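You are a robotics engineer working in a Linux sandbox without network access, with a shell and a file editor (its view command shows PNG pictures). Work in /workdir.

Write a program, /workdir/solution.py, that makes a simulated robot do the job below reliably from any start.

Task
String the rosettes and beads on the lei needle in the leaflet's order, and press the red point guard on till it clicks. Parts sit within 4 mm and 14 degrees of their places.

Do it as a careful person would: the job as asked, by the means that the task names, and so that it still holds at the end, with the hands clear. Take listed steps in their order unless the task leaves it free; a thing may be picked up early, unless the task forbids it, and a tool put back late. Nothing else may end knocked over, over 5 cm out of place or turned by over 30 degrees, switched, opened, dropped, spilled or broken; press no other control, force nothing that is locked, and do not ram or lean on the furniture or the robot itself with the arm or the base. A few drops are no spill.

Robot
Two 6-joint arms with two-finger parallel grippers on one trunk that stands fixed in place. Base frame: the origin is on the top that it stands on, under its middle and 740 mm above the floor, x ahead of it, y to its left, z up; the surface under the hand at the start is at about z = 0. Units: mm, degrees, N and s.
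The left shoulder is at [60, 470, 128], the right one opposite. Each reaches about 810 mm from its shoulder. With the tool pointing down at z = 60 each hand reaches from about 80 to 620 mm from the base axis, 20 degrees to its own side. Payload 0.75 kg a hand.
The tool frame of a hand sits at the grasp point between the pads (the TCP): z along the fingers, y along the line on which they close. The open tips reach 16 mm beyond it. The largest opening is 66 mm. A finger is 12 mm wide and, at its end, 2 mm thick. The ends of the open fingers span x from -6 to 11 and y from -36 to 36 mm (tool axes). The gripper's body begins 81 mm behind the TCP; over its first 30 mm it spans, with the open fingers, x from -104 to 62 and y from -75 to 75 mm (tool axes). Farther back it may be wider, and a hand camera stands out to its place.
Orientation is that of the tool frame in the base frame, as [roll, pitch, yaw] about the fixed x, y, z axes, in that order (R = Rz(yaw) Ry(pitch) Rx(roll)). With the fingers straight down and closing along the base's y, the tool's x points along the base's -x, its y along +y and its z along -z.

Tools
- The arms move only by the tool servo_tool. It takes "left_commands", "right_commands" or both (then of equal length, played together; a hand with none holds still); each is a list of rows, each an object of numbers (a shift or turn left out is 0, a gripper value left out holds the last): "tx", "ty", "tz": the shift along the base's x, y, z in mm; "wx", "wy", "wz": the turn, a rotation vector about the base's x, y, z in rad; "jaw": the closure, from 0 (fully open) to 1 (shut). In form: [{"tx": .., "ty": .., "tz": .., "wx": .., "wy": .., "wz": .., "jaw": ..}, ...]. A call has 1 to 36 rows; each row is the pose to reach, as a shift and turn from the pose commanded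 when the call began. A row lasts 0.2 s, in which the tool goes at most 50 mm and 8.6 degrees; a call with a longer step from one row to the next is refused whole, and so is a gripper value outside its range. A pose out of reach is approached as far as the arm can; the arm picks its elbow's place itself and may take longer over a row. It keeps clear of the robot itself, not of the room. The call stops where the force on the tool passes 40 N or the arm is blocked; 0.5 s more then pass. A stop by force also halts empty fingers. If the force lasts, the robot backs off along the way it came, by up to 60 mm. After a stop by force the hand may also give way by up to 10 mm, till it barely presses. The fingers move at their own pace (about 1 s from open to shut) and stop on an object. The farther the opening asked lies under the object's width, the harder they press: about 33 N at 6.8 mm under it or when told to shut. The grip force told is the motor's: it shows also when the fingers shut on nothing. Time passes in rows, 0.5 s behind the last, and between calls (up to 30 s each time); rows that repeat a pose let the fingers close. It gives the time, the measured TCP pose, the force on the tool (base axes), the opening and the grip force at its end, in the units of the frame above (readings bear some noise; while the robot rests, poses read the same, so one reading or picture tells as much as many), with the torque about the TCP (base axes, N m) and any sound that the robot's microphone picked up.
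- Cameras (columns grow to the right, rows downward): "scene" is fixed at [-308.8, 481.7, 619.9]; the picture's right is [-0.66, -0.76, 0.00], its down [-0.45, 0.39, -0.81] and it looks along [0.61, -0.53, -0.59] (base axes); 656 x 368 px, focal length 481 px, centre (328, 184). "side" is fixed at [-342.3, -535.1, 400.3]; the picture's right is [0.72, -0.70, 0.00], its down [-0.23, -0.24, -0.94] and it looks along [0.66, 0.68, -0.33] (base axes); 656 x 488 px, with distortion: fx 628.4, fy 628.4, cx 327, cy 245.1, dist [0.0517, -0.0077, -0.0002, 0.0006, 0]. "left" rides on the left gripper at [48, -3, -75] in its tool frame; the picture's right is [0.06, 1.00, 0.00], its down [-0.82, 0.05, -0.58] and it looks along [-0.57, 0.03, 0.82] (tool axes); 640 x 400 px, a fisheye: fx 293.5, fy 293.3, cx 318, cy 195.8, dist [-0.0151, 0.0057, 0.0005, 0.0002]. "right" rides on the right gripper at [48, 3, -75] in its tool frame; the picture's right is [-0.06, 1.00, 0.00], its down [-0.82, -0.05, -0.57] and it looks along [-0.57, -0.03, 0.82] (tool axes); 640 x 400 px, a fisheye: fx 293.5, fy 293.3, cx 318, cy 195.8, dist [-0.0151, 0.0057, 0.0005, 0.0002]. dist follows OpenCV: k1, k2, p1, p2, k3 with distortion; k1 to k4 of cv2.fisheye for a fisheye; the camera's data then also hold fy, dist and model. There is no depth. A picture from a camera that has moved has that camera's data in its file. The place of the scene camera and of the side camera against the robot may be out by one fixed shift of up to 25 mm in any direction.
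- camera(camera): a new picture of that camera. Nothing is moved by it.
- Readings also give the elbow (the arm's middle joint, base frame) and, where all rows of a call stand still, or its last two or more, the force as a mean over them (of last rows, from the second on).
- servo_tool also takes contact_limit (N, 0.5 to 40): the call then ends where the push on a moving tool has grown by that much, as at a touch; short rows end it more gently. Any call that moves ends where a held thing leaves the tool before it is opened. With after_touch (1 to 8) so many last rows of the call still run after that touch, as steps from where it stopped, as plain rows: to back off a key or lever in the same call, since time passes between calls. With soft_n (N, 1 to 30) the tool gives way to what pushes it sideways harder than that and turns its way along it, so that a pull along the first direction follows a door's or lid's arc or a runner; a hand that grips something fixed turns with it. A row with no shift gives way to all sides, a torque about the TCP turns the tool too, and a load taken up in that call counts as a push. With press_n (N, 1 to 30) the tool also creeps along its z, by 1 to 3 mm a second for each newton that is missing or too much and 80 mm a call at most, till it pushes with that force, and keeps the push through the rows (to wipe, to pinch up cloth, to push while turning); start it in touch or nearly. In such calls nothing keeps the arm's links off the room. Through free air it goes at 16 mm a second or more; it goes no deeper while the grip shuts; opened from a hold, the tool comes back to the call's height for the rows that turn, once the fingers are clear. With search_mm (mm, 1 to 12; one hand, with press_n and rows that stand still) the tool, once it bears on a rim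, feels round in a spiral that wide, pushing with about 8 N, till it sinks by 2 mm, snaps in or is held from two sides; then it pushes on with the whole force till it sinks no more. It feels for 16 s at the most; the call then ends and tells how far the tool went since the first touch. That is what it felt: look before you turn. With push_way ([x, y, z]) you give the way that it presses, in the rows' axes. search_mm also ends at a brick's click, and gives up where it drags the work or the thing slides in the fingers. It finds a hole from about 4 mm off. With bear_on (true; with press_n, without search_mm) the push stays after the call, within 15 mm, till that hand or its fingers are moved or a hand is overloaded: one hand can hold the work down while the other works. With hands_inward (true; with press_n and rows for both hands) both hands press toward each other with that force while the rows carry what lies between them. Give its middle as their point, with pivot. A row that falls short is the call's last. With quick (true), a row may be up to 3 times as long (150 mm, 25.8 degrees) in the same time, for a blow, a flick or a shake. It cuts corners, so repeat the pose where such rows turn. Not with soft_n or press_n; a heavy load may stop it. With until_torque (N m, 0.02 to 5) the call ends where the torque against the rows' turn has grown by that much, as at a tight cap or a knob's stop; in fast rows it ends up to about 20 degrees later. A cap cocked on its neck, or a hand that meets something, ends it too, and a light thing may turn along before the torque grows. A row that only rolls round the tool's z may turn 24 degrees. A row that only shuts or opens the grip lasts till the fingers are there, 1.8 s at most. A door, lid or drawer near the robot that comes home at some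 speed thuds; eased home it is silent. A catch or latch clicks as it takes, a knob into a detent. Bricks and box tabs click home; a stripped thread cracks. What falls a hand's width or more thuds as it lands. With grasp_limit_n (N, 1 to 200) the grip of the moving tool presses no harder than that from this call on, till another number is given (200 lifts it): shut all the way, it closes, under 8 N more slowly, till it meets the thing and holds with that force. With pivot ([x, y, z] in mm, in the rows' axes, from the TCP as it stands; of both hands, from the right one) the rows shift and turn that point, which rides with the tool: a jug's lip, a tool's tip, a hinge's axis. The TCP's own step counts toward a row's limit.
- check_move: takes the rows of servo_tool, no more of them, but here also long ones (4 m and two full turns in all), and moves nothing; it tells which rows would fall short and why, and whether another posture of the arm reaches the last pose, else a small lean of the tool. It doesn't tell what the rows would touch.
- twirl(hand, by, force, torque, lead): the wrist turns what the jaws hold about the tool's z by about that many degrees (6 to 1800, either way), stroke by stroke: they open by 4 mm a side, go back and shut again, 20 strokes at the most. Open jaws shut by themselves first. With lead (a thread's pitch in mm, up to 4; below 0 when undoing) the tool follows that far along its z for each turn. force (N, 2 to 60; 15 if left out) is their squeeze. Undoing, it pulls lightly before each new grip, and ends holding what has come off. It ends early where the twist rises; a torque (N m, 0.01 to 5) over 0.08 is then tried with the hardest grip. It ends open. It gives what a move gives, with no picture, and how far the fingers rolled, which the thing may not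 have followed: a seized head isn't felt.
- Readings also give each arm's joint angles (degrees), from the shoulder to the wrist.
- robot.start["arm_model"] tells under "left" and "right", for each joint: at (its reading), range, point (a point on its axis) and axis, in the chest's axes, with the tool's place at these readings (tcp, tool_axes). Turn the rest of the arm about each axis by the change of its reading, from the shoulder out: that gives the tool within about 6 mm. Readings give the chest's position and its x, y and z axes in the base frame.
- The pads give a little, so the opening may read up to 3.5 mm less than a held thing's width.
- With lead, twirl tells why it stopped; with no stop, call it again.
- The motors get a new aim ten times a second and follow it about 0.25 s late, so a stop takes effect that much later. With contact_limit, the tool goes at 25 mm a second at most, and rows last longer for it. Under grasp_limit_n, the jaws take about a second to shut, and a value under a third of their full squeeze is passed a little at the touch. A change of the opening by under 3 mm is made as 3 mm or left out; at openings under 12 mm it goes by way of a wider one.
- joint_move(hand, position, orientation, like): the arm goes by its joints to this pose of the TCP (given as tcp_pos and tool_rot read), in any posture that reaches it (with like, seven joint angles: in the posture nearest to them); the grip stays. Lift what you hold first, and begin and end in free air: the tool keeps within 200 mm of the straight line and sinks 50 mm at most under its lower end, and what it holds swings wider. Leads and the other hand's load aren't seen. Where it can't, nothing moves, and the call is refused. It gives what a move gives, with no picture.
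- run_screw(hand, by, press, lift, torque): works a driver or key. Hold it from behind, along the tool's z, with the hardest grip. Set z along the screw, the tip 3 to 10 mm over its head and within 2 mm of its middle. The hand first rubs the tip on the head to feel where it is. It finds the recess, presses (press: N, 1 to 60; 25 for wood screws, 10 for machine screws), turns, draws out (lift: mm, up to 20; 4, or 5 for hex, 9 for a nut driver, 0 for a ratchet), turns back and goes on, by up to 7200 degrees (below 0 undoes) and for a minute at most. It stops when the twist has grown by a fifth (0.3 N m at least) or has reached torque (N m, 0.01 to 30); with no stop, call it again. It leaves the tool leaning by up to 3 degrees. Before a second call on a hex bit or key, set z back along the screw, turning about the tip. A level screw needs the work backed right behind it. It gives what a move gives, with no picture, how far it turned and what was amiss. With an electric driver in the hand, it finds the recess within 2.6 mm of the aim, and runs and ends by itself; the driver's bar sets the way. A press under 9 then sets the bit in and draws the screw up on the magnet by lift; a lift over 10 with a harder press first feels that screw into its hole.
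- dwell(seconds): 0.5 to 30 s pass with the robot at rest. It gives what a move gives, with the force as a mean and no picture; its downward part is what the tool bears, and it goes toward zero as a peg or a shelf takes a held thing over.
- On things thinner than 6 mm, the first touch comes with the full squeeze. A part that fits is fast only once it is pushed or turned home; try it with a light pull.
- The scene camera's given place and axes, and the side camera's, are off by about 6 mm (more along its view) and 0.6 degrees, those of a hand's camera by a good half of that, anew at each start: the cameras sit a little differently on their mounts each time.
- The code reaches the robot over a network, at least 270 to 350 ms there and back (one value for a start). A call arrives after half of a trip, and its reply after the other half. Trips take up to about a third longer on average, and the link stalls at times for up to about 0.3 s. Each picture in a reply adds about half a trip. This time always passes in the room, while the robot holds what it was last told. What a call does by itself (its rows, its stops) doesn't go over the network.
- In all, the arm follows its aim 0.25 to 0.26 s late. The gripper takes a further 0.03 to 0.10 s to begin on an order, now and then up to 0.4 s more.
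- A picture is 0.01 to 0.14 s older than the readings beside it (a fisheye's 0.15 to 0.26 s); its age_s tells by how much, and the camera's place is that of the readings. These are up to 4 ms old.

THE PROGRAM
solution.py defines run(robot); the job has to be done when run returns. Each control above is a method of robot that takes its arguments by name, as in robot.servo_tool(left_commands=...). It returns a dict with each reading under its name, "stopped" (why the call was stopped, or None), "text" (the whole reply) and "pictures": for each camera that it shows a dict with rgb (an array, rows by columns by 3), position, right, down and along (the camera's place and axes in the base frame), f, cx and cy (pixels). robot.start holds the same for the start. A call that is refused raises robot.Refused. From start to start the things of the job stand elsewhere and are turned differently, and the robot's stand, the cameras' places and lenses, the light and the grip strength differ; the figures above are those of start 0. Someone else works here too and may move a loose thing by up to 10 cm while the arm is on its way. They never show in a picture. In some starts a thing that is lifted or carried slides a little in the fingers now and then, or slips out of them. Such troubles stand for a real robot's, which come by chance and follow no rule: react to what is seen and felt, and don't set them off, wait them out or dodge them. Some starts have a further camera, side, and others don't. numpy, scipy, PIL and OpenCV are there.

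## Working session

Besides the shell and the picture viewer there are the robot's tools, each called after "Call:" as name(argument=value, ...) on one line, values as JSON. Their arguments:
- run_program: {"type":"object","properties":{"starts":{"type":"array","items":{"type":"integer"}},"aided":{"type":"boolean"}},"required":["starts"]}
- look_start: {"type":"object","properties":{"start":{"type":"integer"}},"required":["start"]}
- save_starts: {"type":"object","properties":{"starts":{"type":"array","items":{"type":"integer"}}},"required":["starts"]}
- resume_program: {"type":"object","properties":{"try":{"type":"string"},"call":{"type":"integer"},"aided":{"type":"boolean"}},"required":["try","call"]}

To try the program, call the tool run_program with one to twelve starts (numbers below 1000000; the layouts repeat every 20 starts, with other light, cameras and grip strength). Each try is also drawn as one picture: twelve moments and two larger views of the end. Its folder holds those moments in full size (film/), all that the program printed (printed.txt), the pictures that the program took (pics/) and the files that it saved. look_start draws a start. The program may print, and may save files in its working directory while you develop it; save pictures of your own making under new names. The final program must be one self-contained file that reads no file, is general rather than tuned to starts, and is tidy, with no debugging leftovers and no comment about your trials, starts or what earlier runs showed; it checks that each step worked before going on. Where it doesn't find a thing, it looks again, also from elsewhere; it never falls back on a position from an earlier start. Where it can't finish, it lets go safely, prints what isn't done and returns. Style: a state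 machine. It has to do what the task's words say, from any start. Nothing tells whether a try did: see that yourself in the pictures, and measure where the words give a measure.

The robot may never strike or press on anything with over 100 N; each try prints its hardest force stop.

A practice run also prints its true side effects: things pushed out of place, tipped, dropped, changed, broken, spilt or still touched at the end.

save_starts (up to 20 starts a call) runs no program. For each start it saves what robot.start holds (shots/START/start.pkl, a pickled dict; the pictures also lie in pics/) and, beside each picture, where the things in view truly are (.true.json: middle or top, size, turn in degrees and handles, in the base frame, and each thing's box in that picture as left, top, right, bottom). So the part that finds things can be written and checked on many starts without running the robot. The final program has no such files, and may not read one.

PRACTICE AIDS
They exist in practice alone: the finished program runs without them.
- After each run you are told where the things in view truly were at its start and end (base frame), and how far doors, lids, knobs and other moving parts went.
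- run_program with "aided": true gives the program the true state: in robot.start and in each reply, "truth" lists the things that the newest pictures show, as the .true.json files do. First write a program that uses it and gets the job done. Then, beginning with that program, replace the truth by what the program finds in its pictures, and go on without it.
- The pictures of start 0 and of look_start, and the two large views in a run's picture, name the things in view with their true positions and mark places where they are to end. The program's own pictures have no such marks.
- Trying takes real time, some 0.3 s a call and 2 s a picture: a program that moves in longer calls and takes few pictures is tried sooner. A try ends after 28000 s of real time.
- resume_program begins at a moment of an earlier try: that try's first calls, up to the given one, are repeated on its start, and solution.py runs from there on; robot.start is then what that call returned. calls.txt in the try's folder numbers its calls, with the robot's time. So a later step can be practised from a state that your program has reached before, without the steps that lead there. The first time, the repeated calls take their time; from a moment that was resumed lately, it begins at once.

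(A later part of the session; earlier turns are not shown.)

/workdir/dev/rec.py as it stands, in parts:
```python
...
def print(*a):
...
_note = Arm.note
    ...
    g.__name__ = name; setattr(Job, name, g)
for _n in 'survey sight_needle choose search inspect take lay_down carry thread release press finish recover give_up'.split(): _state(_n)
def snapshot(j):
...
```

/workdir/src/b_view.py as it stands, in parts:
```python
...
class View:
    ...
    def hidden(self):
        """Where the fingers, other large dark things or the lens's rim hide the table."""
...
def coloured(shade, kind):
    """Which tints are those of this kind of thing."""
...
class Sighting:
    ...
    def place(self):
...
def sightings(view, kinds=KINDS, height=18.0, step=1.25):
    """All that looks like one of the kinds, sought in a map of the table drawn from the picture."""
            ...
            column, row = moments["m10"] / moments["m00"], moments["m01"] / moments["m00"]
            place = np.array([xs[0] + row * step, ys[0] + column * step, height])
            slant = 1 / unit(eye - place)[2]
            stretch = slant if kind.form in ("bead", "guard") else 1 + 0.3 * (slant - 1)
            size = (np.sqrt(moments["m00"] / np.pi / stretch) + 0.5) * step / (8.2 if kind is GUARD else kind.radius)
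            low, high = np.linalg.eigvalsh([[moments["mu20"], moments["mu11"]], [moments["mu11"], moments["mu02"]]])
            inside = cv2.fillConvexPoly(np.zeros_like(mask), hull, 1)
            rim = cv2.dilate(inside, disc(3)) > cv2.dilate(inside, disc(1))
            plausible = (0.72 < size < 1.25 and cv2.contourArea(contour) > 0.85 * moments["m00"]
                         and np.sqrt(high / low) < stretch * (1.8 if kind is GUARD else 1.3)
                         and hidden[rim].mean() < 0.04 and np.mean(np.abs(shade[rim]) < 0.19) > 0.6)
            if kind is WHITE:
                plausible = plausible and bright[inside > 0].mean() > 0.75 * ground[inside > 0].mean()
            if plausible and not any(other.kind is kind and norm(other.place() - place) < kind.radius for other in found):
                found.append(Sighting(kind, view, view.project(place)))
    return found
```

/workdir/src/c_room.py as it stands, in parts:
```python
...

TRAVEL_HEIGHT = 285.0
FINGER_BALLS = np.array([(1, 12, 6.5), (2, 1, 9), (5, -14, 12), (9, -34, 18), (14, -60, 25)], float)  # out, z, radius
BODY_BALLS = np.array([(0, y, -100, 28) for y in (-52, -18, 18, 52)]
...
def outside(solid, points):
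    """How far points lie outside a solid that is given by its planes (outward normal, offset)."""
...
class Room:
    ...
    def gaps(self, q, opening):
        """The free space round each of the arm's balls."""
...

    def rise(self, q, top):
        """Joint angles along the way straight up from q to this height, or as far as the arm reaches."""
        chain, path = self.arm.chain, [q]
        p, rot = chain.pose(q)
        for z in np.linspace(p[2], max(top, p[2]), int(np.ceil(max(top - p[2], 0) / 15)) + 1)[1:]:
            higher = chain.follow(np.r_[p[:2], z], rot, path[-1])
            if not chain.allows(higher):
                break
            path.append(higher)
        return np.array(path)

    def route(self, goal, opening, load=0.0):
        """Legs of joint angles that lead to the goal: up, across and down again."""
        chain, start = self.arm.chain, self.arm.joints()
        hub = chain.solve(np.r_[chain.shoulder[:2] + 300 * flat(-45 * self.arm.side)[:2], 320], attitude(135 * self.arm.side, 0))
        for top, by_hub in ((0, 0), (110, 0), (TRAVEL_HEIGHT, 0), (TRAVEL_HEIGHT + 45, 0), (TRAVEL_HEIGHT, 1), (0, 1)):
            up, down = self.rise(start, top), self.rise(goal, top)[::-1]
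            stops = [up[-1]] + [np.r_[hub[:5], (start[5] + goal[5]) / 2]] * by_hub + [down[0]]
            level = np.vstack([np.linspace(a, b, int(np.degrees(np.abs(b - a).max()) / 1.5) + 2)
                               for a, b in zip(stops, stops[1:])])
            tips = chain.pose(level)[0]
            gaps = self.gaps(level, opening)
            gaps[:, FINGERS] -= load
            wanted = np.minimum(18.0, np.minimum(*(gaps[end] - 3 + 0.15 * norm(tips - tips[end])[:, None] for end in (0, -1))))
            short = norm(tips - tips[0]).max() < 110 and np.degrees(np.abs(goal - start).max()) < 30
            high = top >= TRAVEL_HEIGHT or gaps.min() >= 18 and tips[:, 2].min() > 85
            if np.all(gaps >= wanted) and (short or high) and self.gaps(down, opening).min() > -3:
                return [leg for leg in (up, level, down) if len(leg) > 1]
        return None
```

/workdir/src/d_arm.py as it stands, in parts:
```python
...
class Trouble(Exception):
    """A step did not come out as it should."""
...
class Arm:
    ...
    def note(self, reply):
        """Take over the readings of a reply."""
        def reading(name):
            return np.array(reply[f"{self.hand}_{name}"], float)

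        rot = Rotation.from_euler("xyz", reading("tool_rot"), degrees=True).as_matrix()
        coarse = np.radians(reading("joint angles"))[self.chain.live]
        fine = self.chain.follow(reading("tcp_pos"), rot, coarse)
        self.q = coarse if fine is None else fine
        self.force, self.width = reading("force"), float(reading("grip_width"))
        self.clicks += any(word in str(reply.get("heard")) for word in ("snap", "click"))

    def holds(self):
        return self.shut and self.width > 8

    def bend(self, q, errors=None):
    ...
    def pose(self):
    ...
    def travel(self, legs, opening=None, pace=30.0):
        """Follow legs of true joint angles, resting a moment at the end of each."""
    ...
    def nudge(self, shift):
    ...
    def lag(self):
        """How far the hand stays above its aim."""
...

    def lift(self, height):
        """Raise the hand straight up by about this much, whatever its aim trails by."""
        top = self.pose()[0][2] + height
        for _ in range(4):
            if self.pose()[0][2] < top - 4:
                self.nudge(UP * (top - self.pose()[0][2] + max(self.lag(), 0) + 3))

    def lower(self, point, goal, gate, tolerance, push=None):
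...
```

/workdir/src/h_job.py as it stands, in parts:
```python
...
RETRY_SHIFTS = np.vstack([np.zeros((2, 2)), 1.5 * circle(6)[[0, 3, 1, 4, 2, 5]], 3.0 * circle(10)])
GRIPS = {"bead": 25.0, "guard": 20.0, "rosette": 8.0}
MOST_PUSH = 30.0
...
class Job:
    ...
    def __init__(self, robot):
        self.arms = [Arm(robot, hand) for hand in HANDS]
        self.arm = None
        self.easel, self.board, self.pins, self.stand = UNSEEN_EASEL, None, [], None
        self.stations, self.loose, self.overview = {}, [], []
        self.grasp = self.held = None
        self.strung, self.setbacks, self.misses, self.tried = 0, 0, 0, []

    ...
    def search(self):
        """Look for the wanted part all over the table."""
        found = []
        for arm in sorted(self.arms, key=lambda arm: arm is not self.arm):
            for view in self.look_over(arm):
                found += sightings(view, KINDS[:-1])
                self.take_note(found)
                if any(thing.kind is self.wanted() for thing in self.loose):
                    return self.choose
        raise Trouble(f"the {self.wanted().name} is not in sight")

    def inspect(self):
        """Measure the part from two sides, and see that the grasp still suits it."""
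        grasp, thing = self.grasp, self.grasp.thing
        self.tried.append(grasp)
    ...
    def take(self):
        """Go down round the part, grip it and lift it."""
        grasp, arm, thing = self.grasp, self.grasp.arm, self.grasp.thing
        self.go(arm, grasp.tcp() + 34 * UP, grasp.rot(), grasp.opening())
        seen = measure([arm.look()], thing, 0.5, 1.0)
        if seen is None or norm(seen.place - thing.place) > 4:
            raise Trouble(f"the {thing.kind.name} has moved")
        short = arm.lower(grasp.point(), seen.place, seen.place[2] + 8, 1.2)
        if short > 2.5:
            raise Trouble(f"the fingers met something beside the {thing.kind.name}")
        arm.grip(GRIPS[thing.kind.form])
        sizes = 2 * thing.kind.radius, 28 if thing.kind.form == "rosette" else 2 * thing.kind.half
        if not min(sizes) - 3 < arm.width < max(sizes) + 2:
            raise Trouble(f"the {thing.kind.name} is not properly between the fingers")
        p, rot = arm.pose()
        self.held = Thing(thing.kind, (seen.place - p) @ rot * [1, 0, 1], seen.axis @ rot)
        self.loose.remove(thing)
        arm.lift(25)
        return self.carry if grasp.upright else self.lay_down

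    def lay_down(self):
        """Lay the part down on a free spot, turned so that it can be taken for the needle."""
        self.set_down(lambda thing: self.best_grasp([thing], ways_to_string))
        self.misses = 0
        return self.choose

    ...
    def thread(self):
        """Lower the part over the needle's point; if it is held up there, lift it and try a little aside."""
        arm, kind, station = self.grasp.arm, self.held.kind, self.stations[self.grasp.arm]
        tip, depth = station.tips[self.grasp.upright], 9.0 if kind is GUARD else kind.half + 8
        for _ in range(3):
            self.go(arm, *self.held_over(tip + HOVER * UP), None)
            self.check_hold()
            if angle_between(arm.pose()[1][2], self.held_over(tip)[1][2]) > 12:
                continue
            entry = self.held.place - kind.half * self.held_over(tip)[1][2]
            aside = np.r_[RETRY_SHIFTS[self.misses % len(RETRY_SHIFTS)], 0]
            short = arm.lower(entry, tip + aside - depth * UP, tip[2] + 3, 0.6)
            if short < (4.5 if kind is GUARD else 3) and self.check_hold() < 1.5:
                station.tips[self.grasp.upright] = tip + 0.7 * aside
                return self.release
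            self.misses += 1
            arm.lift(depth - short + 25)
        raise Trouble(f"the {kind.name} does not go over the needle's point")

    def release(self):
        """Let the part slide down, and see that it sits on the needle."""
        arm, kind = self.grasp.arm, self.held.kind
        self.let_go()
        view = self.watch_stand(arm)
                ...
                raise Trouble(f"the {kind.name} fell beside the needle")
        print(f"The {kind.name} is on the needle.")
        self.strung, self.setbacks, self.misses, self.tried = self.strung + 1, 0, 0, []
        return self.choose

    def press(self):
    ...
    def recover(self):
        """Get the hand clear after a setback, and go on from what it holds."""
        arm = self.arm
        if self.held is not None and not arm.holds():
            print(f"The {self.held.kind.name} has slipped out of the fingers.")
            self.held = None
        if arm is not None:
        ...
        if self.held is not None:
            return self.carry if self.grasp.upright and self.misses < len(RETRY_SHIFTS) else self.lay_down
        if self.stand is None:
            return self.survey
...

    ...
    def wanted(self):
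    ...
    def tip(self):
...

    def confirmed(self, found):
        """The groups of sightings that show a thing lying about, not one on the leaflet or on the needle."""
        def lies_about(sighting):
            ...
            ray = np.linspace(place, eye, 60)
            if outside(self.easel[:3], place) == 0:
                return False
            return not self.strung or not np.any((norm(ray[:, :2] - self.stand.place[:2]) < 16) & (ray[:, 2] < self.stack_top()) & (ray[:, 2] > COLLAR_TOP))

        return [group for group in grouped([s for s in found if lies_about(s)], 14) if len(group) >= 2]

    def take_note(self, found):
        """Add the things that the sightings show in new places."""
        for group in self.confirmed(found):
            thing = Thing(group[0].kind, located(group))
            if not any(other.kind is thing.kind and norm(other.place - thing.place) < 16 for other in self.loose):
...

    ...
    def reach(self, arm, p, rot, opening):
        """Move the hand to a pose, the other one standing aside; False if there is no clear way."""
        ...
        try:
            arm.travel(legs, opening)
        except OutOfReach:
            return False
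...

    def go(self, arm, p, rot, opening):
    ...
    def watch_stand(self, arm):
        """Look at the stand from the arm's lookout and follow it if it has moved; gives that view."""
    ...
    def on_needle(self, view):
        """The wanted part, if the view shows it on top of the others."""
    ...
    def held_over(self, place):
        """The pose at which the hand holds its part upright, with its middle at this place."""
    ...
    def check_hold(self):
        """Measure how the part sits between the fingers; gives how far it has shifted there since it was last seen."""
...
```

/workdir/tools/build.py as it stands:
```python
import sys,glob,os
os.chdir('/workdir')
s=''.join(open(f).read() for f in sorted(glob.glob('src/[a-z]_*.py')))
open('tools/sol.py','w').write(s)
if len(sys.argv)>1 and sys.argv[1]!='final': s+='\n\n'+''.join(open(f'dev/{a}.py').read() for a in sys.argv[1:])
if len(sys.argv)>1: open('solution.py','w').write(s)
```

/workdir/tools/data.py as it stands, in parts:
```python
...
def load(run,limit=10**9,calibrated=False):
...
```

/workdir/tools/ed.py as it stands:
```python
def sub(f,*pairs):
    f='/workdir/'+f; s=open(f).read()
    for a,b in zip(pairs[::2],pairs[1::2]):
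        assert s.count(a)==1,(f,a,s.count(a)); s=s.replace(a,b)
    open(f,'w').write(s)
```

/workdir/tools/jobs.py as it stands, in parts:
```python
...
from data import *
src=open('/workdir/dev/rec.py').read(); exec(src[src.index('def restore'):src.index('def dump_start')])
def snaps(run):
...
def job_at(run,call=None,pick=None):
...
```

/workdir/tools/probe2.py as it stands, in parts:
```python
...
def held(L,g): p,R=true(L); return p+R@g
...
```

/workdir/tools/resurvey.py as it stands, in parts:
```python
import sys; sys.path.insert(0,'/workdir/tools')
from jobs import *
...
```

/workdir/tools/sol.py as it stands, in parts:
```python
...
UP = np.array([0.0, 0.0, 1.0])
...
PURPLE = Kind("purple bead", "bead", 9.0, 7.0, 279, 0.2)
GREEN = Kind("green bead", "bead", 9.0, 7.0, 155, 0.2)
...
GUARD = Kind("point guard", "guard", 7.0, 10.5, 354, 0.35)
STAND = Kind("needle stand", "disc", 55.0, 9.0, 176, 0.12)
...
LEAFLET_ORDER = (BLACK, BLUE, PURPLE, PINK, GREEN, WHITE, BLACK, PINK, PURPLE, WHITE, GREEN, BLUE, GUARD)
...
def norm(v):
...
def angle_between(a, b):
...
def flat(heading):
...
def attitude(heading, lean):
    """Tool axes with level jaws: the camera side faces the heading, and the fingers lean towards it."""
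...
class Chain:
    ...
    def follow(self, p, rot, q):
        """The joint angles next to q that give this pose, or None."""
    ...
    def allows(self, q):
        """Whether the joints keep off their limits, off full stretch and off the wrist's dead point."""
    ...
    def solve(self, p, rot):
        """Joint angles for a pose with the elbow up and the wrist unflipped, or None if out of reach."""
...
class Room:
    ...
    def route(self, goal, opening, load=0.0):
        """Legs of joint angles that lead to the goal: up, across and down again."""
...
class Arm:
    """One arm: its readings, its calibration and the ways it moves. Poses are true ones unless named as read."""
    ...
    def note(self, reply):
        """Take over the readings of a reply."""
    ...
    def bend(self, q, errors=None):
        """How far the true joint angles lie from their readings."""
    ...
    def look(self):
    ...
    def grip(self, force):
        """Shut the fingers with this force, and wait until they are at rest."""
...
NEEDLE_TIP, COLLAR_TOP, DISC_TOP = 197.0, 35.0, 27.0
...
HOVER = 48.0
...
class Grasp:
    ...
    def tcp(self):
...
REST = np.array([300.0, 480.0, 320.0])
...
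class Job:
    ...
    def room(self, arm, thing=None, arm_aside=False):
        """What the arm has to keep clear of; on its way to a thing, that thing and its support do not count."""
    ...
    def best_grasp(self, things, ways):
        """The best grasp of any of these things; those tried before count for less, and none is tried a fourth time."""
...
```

View /workdir/view/a.png

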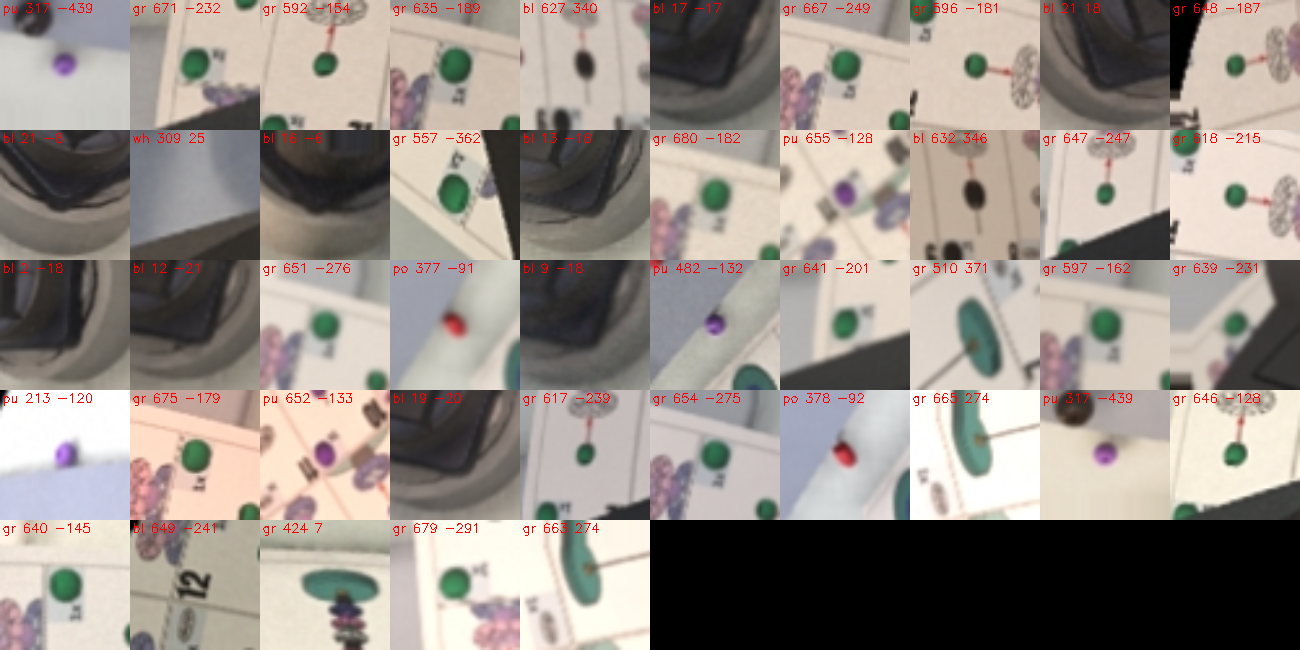

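```bash
cd /workdir && cat > /tmp/ed2.py <<'E'
import sys; sys.path.insert(0,'/workdir/tools')
from ed import sub
sub('src/b_view.py',
'''            plausible = (0.72 < size < 1.25 and cv2.contourArea(contour) > 0.85 * moments["m00"]
                         and np.sqrt(high / low) < stretch * (1.8 if kind is GUARD else 1.3)
                         and hidden[rim].mean() < 0.04 and np.mean(np.abs(shade[rim]) < 0.19) > 0.6)
''','''            plain = (np.abs(shade[rim]) < 0.19) | coloured(shade[rim], STAND) & (kind not in (GREEN, STAND))
            plausible = ((0.62 if kind in (GREEN, PURPLE) else 0.72) < size < 1.25
                         and cv2.contourArea(contour) > 0.85 * moments["m00"]
                         and np.sqrt(high / low) < stretch * (1.8 if kind is GUARD else 1.3)
                         and hidden[rim].mean() < 0.04 and plain.mean() > 0.6)
''')
sub('src/d_arm.py',
'''        self.force, self.width = reading("force"), float(reading("grip_width"))
''','''        self.force, self.width, self.squeeze = reading("force"), float(reading("grip_width")), float(reading("gripper_force"))
''',
'''        return self.shut and self.width > 8
''','''        return self.shut and self.width > 8 and self.squeeze > 2
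''',
'''    def lift(self, height):
        """Raise the hand straight up by about this much, whatever its aim trails by."""
        top = self.pose()[0][2] + height
        for _ in range(4):
            if self.pose()[0][2] < top - 4:
                self.nudge(UP * (top - self.pose()[0][2] + max(self.lag(), 0) + 3))
''','''    def lift(self, height, steered=0.0):
        """Raise the hand by about this much, whatever its aim trails by; the steered part is done in short steps."""
        start = self.pose()[0]
        for _ in range(14):
            moved = self.pose()[0] - start
            if moved[2] > height - 4:
                break
            if steered and moved[2] < steered:
                self.nudge(UP * (3 + max(self.lag(), 0) / 2) - 0.8 * moved * [1, 1, 0])
            else:
                self.nudge(UP * (height - moved[2] + max(self.lag(), 0) + 3))
''')
sub('src/c_room.py',
'''TRAVEL_HEIGHT = 285.0
''','''CARRY_HEIGHT, TRAVEL_HEIGHT = 75.0, 285.0
''',
'''    def rise(self, q, top):
        """Joint angles along the way straight up from q to this height, or as far as the arm reaches."""
        chain, path = self.arm.chain, [q]
        p, rot = chain.pose(q)
        for z in np.linspace(p[2], max(top, p[2]), int(np.ceil(max(top - p[2], 0) / 15)) + 1)[1:]:
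            higher = chain.follow(np.r_[p[:2], z], rot, path[-1])
            if not chain.allows(higher):
                break
            path.append(higher)
        return np.array(path)
''','''    def rise(self, q, top, or_sink=False):
        """Joint angles along the way straight up from q to this height, or as far as the arm reaches."""
        chain, path = self.arm.chain, [q]
        p, rot = chain.pose(q)
        top = top if or_sink else max(top, p[2])
        for z in np.linspace(p[2], top, int(np.ceil(abs(top - p[2]) / 15)) + 1)[1:]:
            next_q = chain.follow(np.r_[p[:2], z], rot, path[-1])
            if not chain.allows(next_q):
                break
            path.append(next_q)
        return np.array(path)
''',
'''        """Legs of joint angles that lead to the goal: up, across and down again."""
''','''        """Legs of joint angles that lead to the goal: up, across and down again. A load is kept low where it can be."""
''',
'''        for top, by_hub in ((0, 0), (110, 0), (TRAVEL_HEIGHT, 0), (TRAVEL_HEIGHT + 45, 0), (TRAVEL_HEIGHT, 1), (0, 1)):
            up, down = self.rise(start, top), self.rise(goal, top)[::-1]
''','''        ways = [(0, 0), (110, 0), (TRAVEL_HEIGHT, 0), (TRAVEL_HEIGHT + 45, 0), (TRAVEL_HEIGHT, 1), (0, 1)]
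        if load and chain.pose(start)[0][2] < CARRY_HEIGHT + 30:
            ways = [(CARRY_HEIGHT, 0), (CARRY_HEIGHT + 20, 0)] + ways
        for top, by_hub in ways:
            low = 0 < top < 110
            up, down = self.rise(start, top), self.rise(goal, top, low)[::-1]
''',
'''            high = top >= TRAVEL_HEIGHT or gaps.min() >= 18 and tips[:, 2].min() > 85
            if np.all(gaps >= wanted) and (short or high) and self.gaps(down, opening).min() > -3:
''','''            high = top >= TRAVEL_HEIGHT or gaps.min() >= 18 and tips[:, 2].min() > (55 if low else 85)
            if np.all(gaps >= wanted) and (short or high) and self.gaps(down, opening).min() > (15 if low else -3):
''')
sub('src/h_job.py',
'''"rosette": 8.0}''','''"rosette": 16.0}''',
'''                if any(thing.kind is self.wanted() for thing in self.loose):
                    return self.choose
        raise Trouble(f"the {self.wanted().name} is not in sight")
''','''                if any(thing.kind is self.wanted() for thing in self.loose):
                    return self.choose
        self.take_note([s for s in found if s.kind is self.wanted()], 1)
        if any(thing.kind is self.wanted() for thing in self.loose):
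            return self.choose
        raise Trouble(f"the {self.wanted().name} is not in sight")
''',
'''        arm.lift(25)
        return self.carry if''','''        arm.lift(25, 8 * (thing.kind.form == "rosette"))
        return self.carry if''',
'''            self.go(arm, *self.held_over(tip + HOVER * UP), None)
            self.check_hold()
            if angle_between(arm.pose()[1][2], self.held_over(tip)[1][2]) > 12:
                continue
            entry = self.held.place - kind.half * self.held_over(tip)[1][2]
            aside = np.r_[RETRY_SHIFTS[self.misses % len(RETRY_SHIFTS)], 0]
''','''            aside = np.r_[RETRY_SHIFTS[self.attempts % len(RETRY_SHIFTS)], 0]
            self.attempts += 1
            if not any(self.reach(arm, *self.held_over(tip + hover * UP), None) for hover in (HOVER, 38, 30)):
                continue
            self.check_hold()
            if angle_between(arm.pose()[1][2], self.held_over(tip)[1][2]) > 12:
                continue
            entry = self.held.place - kind.half * self.held_over(tip)[1][2]
''',
'''            self.misses += 1
            arm.lift(depth''','''            arm.lift(depth''',
'''        print(f"The {kind.name} is on the needle.")
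        self.strung, self.setbacks, self.misses, self.tried = self.strung + 1, 0, 0, []
        return self.choose
''','''        return self.tick_off

    def check_needle(self):
        """See whether a part that has slipped above the needle has come down on it."""
        return self.choose if self.on_needle(self.watch_stand(self.grasp.arm)) is None else self.tick_off

    def tick_off(self):
        """Count the wanted part as strung."""
        print(f"The {self.wanted().name} is on the needle.")
        self.strung, self.setbacks, self.attempts, self.tried = self.strung + 1, 0, 0, []
        return self.choose
''',
'''self.strung, self.setbacks, self.misses, self.tried = 0, 0, 0, []''','''self.strung, self.setbacks, self.attempts, self.tried = 0, 0, 0, []''',
'''        self.misses = 0
''','''        self.attempts = 0
''',
'''        arm = self.arm
        if self.held is not None and not arm.holds():
''','''        arm = self.arm
        slipped = self.held is not None and not arm.holds()
        if slipped:
''',
'''            return self.carry if self.grasp.upright and self.misses < len(RETRY_SHIFTS) else self.lay_down
''','''            return self.carry if self.grasp.upright and self.attempts < len(RETRY_SHIFTS) else self.lay_down
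        if slipped and norm((arm.pose()[0] - self.tip())[:2]) < 40:
            return self.check_needle
''',
'''    def confirmed(self, found):
''','''    def confirmed(self, found, least=2):
''',
'''            if outside(self.easel[:3], place) == 0:
''','''            if outside(self.easel, ray).min() == 0:
''',
'''14) if len(group) >= 2]''','''14) if len(group) >= least]''',
'''    def take_note(self, found):
        """Add the things that the sightings show in new places."""
        for group in self.confirmed(found):
''','''    def take_note(self, found, least=2):
        """Add the things that at least so many sightings show in new places."""
        for group in self.confirmed(found, least):
''',
'''            arm.travel(legs, opening)
''','''            arm.travel(legs, opening, 15.0 if load else 30.0)
''')
sub('dev/rec.py',"release press finish","release check_needle press finish")
E
python3 /tmp/ed2.py && grep -n "misses" src/h_job.py; python3 tools/build.py; python3 tools/resurvey.py 025_start2{1,2,3,4,5,6,7,9} 025_start3{0,3,4,5} > /tmp/o1.txt & python3 tools/resurvey.py 015_start2 015_start6 016_start{1189,18,221,8} 024_start{0,12,16,18,7,8} > /tmp/o2.txt; wait; cat /tmp/o1.txt /tmp/o2.txt | grep -v "missed \[\] phantom \[\] few \[\]"
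```

```text
025_start24 missed [('green bead', [102.0, -334.0, 7.0], np.int64(1))] phantom [] few [('large black ', [72.0, -231.0], np.int64(2)), ('green bead', [102.0, -334.0], np.int64(1))]
025_start34 missed [] phantom [] few [('green bead', [115.0, -264.0], np.int64(2))]
024_start16 missed [] phantom [] few [('green bead', [-3.0, -270.0], np.int64(2))]
```

```bash
cd /workdir && cat > /tmp/r1.py <<'E'
import sys; sys.path.insert(0,'/workdir/tools')
from jobs import *
for run in sys.argv[1:]:
    job=job_at(run,pick=lambda s:s[1]=='choose'); out=[]
    for a in job.arms: a.q=a.chain.solve(REST*[1,a.side,1],attitude(180,0))
    for k,kind in enumerate(LEAFLET_ORDER):
        job.strung=k; things=[t for t in job.loose if t.kind is kind]
        if kind is GUARD:
            for t in things: t.axis=flat(30)
        g=job.best_grasp(things,ways_to_string)
        if g is None: out.append('none'); continue
        arm=g.arm; job.arm=arm; job.loose.remove(g.thing); rest=arm.q; st=job.stations[arm]
        arm.q=arm.chain.solve(g.tcp()+25*UP,g.rot()); arm.q=arm.q-arm.bend(arm.q); arm.width=2*kind.radius*(.65 if kind.form=='rosette' else 1)
        q=arm.chain.solve(np.r_[st.stand.place[:2],NEEDLE_TIP]+st.lookout,attitude(st.heading,30))
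        legs=job.room(arm).route(q,arm.width,kind.radius-6); arm.q=rest
        if legs is None: out.append('NOROUTE'); continue
        L=max(legs,key=lambda l:norm(np.diff(arm.chain.pose(l)[0][:,:2],axis=0)).sum()); z=arm.chain.pose(L)[0][:,2]
        out.append('%s:%d-%d'%(kind.name[:2]+kind.form[0],z.min(),z.max()))
    print(run[-2:],' '.join(out),flush=True)
E
python3 /tmp/r1.py 025_start2{1,2,3,4,5,6} & python3 /tmp/r1.py 025_start2{7,9} 025_start3{0,3,4,5}; wait
cat > /tmp/s24.py <<'E'
import sys; sys.path.insert(0,'/workdir/tools')
from jobs import *
robot,arms,views=load('025_start24',calibrated=True)
job=job_at('025_start24',200)
for a,b in zip(arms.values(),job.arms): a.white=b.white
S=[v for v in views if v.note[0]=='search' and v.arm.hand=='right']
print(''.join(str(int(any(norm(s.place()[:2]-(102,-334))<18 for s in sightings(v,[GREEN])))) +(' ' if i+1<len(S) and S[i+1].index!=v.index+1 else '') for i,v in enumerate(S)))
E
python3 /tmp/s24.py
```

```text
27 blb:67-75 blr:94-95 pub:71-75 pir:92-95 grb:75-77 whr:91-95 blb:75-76 pir:74-75 pub:275-284 whr:75-75 grb:109-245 blr:74-76 none
21 blb:83-94 blr:109-245 pub:71-75 pir:109-245 grb:73-94 whr:109-245 blb:67-75 pir:109-245 pub:284-307 whr:109-245 grb:109-245 blr:214-320 pog:98-320
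29 blb:64-75 blr:94-95 pub:109-245 pir:74-75 grb:59-75 whr:85-95 blb:77-95 pir:109-245 pub:73-75 whr:109-245 grb:284-288 blr:73-95 none
22 blb:72-75 blr:93-95 pub:267-284 pir:91-95 grb:81-95 whr:89-95 blb:59-75 pir:74-75 pub:64-75 whr:71-95 grb:109-245 blr:68-95 none
30 blb:79-95 blr:95-95 pub:74-75 pir:74-75 grb:59-75 whr:88-95 blb:73-75 pir:93-95 pub:75-75 whr:69-95 grb:283-284 blr:87-95 none
23 blb:70-95 blr:95-95 pub:69-95 pir:74-75 grb:62-75 whr:85-95 blb:74-75 pir:109-245 pub:74-75 whr:109-245 grb:109-245 blr:73-95 pog:109-245
33 blb:60-75 blr:228-297 pub:72-75 pir:284-314 grb:74-82 whr:126-287 blb:72-95 pir:101-286 pub:109-245 none grb:57-75 none none
24 blb:75-75 blr:93-95 pub:74-75 pir:92-95 grb:109-245 whr:95-95 blb:68-75 pir:74-75 pub:66-75 none none blr:68-95 pog:109-245
34 blb:86-95 blr:94-95 pub:75-80 pir:92-95 grb:59-75 whr:91-95 blb:70-75 pir:74-75 pub:74-75 whr:72-95 grb:94-99 blr:70-95 pog:109-245
25 blb:70-75 blr:94-95 pub:73-75 pir:74-75 grb:62-75 whr:85-95 blb:62-75 pir:109-245 pub:74-76 whr:109-245 grb:71-95 blr:84-95 pog:109-245
35 blb:74-95 blr:95-95 pub:109-245 pir:74-75 grb:70-95 whr:87-95 blb:79-95 pir:93-95 pub:70-75 whr:69-95 grb:75-75 blr:109-245 pog:56-75
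26 blb:78-95 blr:74-75 pub:63-75 pir:74-75 grb:64-75 whr:85-95 blb:77-95 pir:109-245 pub:71-75 whr:109-245 grb:75-76 blr:73-95 pog:109-245
00010011 0001001100010001 0001000000110001 0001000100110010 0011000100010000 0011001100010001 0001000000111001
```

```bash
cd /workdir && python3 - <<'E'
import sys; sys.path.insert(0,'/workdir/tools')
from ed import sub
sub('src/c_room.py','ways = [(CARRY_HEIGHT, 0), (CARRY_HEIGHT + 20, 0)] + ways','ways = [(CARRY_HEIGHT + more, 0) for more in (0, 15, 30)] + ways')
E
cat > dev/exp5.py <<'E'
def run(robot):
    st = pickle.load(open('/workdir/runs/025_start21/start.pkl', 'rb')); now = robot.start
    class R0: start = st
    arm = Arm(R0, 'left'); arm.robot = robot; _note(arm, now)
    p, R = arm.chain.pose(arm.q); arm.aim = (p - [0, 0, 10], R)
    arm.grip(16); builtins.print('w', arm.width, arm.squeeze)
    nd = arm.nudge; L = []
    def n(s): nd(s); L.append((arm.pose()[0] - p).round(1))
    arm.nudge = n; arm.lift(25, 8); builtins.print(*L, arm.width)
    v = arm.look(); T = min((t for t in v.truth if 'rosette' in t['name']), key=lambda t: norm(np.array(t['centre']) - arm.pose()[0])); builtins.print(T['centre'], T['tilt'])
E
python3 tools/build.py rec exp5; wc -l runs/028_start21/calls.txt; sed -n 137,144p runs/025_start21/calls.txt
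```

```text
145 runs/028_start21/calls.txt
137 246.0 s servo_tool
138 247.0 s servo_tool
139 248.0 s servo_tool
140 251.2 s servo_tool
141 252.2 s servo_tool
142 253.3 s servo_tool
143 255.0 s servo_tool
144 256.6 s servo_tool
```

Call:
resume_program(try="runs/025_start21", call=139, aided=true)

```text
start 21: the program ran to its end; ended at 259 s after 8 calls; force stops 0; side effects: strung blue1 is still touched; picture: runs/029_start21/film.png
truly, at the start (base frame, mm): large black bead middle [260.0, -324.0, 20.0], turned 178.0 degrees; blue rosette middle [230.0, 185.0, 21.0], turned -90.0 degrees; purple bead middle [327.0, -453.0, 7.0], turned 57.0 degrees; pink rosette middle [230.0, 25.0, 21.0], turned -90.0 degrees; green bead middle [204.0, -455.0, 7.0], turned -148.0 degrees; white rosette middle [230.0, 105.0, 21.0], turned -90.0 degrees; large black bead middle [282.0, -401.0, 20.0], turned 93.0 degrees; pink rosette middle [320.0, 105.0, 21.0], turned -90.0 degrees; purple bead middle [394.0, -68.0, 16.0], turned 31.0 degrees; white rosette middle [320.0, 185.0, 21.0], turned -90.0 degrees; green bead middle [339.0, -261.0, 16.0], turned -116.0 degrees; blue rosette middle [320.0, 25.0, 21.0], turned -90.0 degrees; point guard middle [343.0, -98.0, 16.0], turned 85.0 degrees; needle stand middle [260.0, -100.0, 103.0], turned -90.0 degrees; lei needle board middle [295.0, -100.0, 12.0], turned -90.0 degrees; lei leaflet middle [557.0, -145.0, 133.0], turned -93.0 degrees
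truly, at the end (base frame, mm): large black bead middle [260.0, -324.0, 20.0], turned 178.0 degrees; blue rosette middle [226.0, 188.0, 50.0], turned -90.0 degrees; purple bead middle [327.0, -453.0, 7.0], turned 57.0 degrees; pink rosette middle [230.0, 25.0, 21.0], turned -90.0 degrees; green bead middle [204.0, -455.0, 7.0], turned -148.0 degrees; white rosette middle [230.0, 105.0, 21.0], turned -90.0 degrees; large black bead middle [260.0, -99.0, 46.0], turned 22.0 degrees; pink rosette middle [320.0, 105.0, 21.0], turned -90.0 degrees; purple bead middle [394.0, -68.0, 16.0], turned 31.0 degrees; white rosette middle [320.0, 185.0, 21.0], turned -90.0 degrees; green bead middle [339.0, -261.0, 16.0], turned -116.0 degrees; blue rosette middle [320.0, 25.0, 21.0], turned -90.0 degrees; point guard middle [341.0, -97.0, 16.0], turned 170.0 degrees; needle stand middle [260.0, -100.0, 103.0], turned -90.0 degrees; lei needle board middle [295.0, -100.0, 12.0], turned -90.0 degrees; teal t-shirt middle [515.0, -656.0, 28.0], its own corners (two of the hem, then the upper outer ends) [[452.0, -638.0, 2.0], [481.0, -725.0, 2.0], [511.0, -752.0, 1.0], [471.0, -574.0, 1.0]], the middle of its top edge [615.0, -677.0, 2.0], 20% lying open
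w 31.4 13.7
[-0.6  0.1  0.7] [-0.5 -0.1  3.4] [-3.2  2.2  8. ] [-4.3  2.6 27.9] 31.2
[226.0, 188.0, 50.0] 1
```

```bash
cd /workdir && python3 tools/build.py rec
```

```text
(no output)
```

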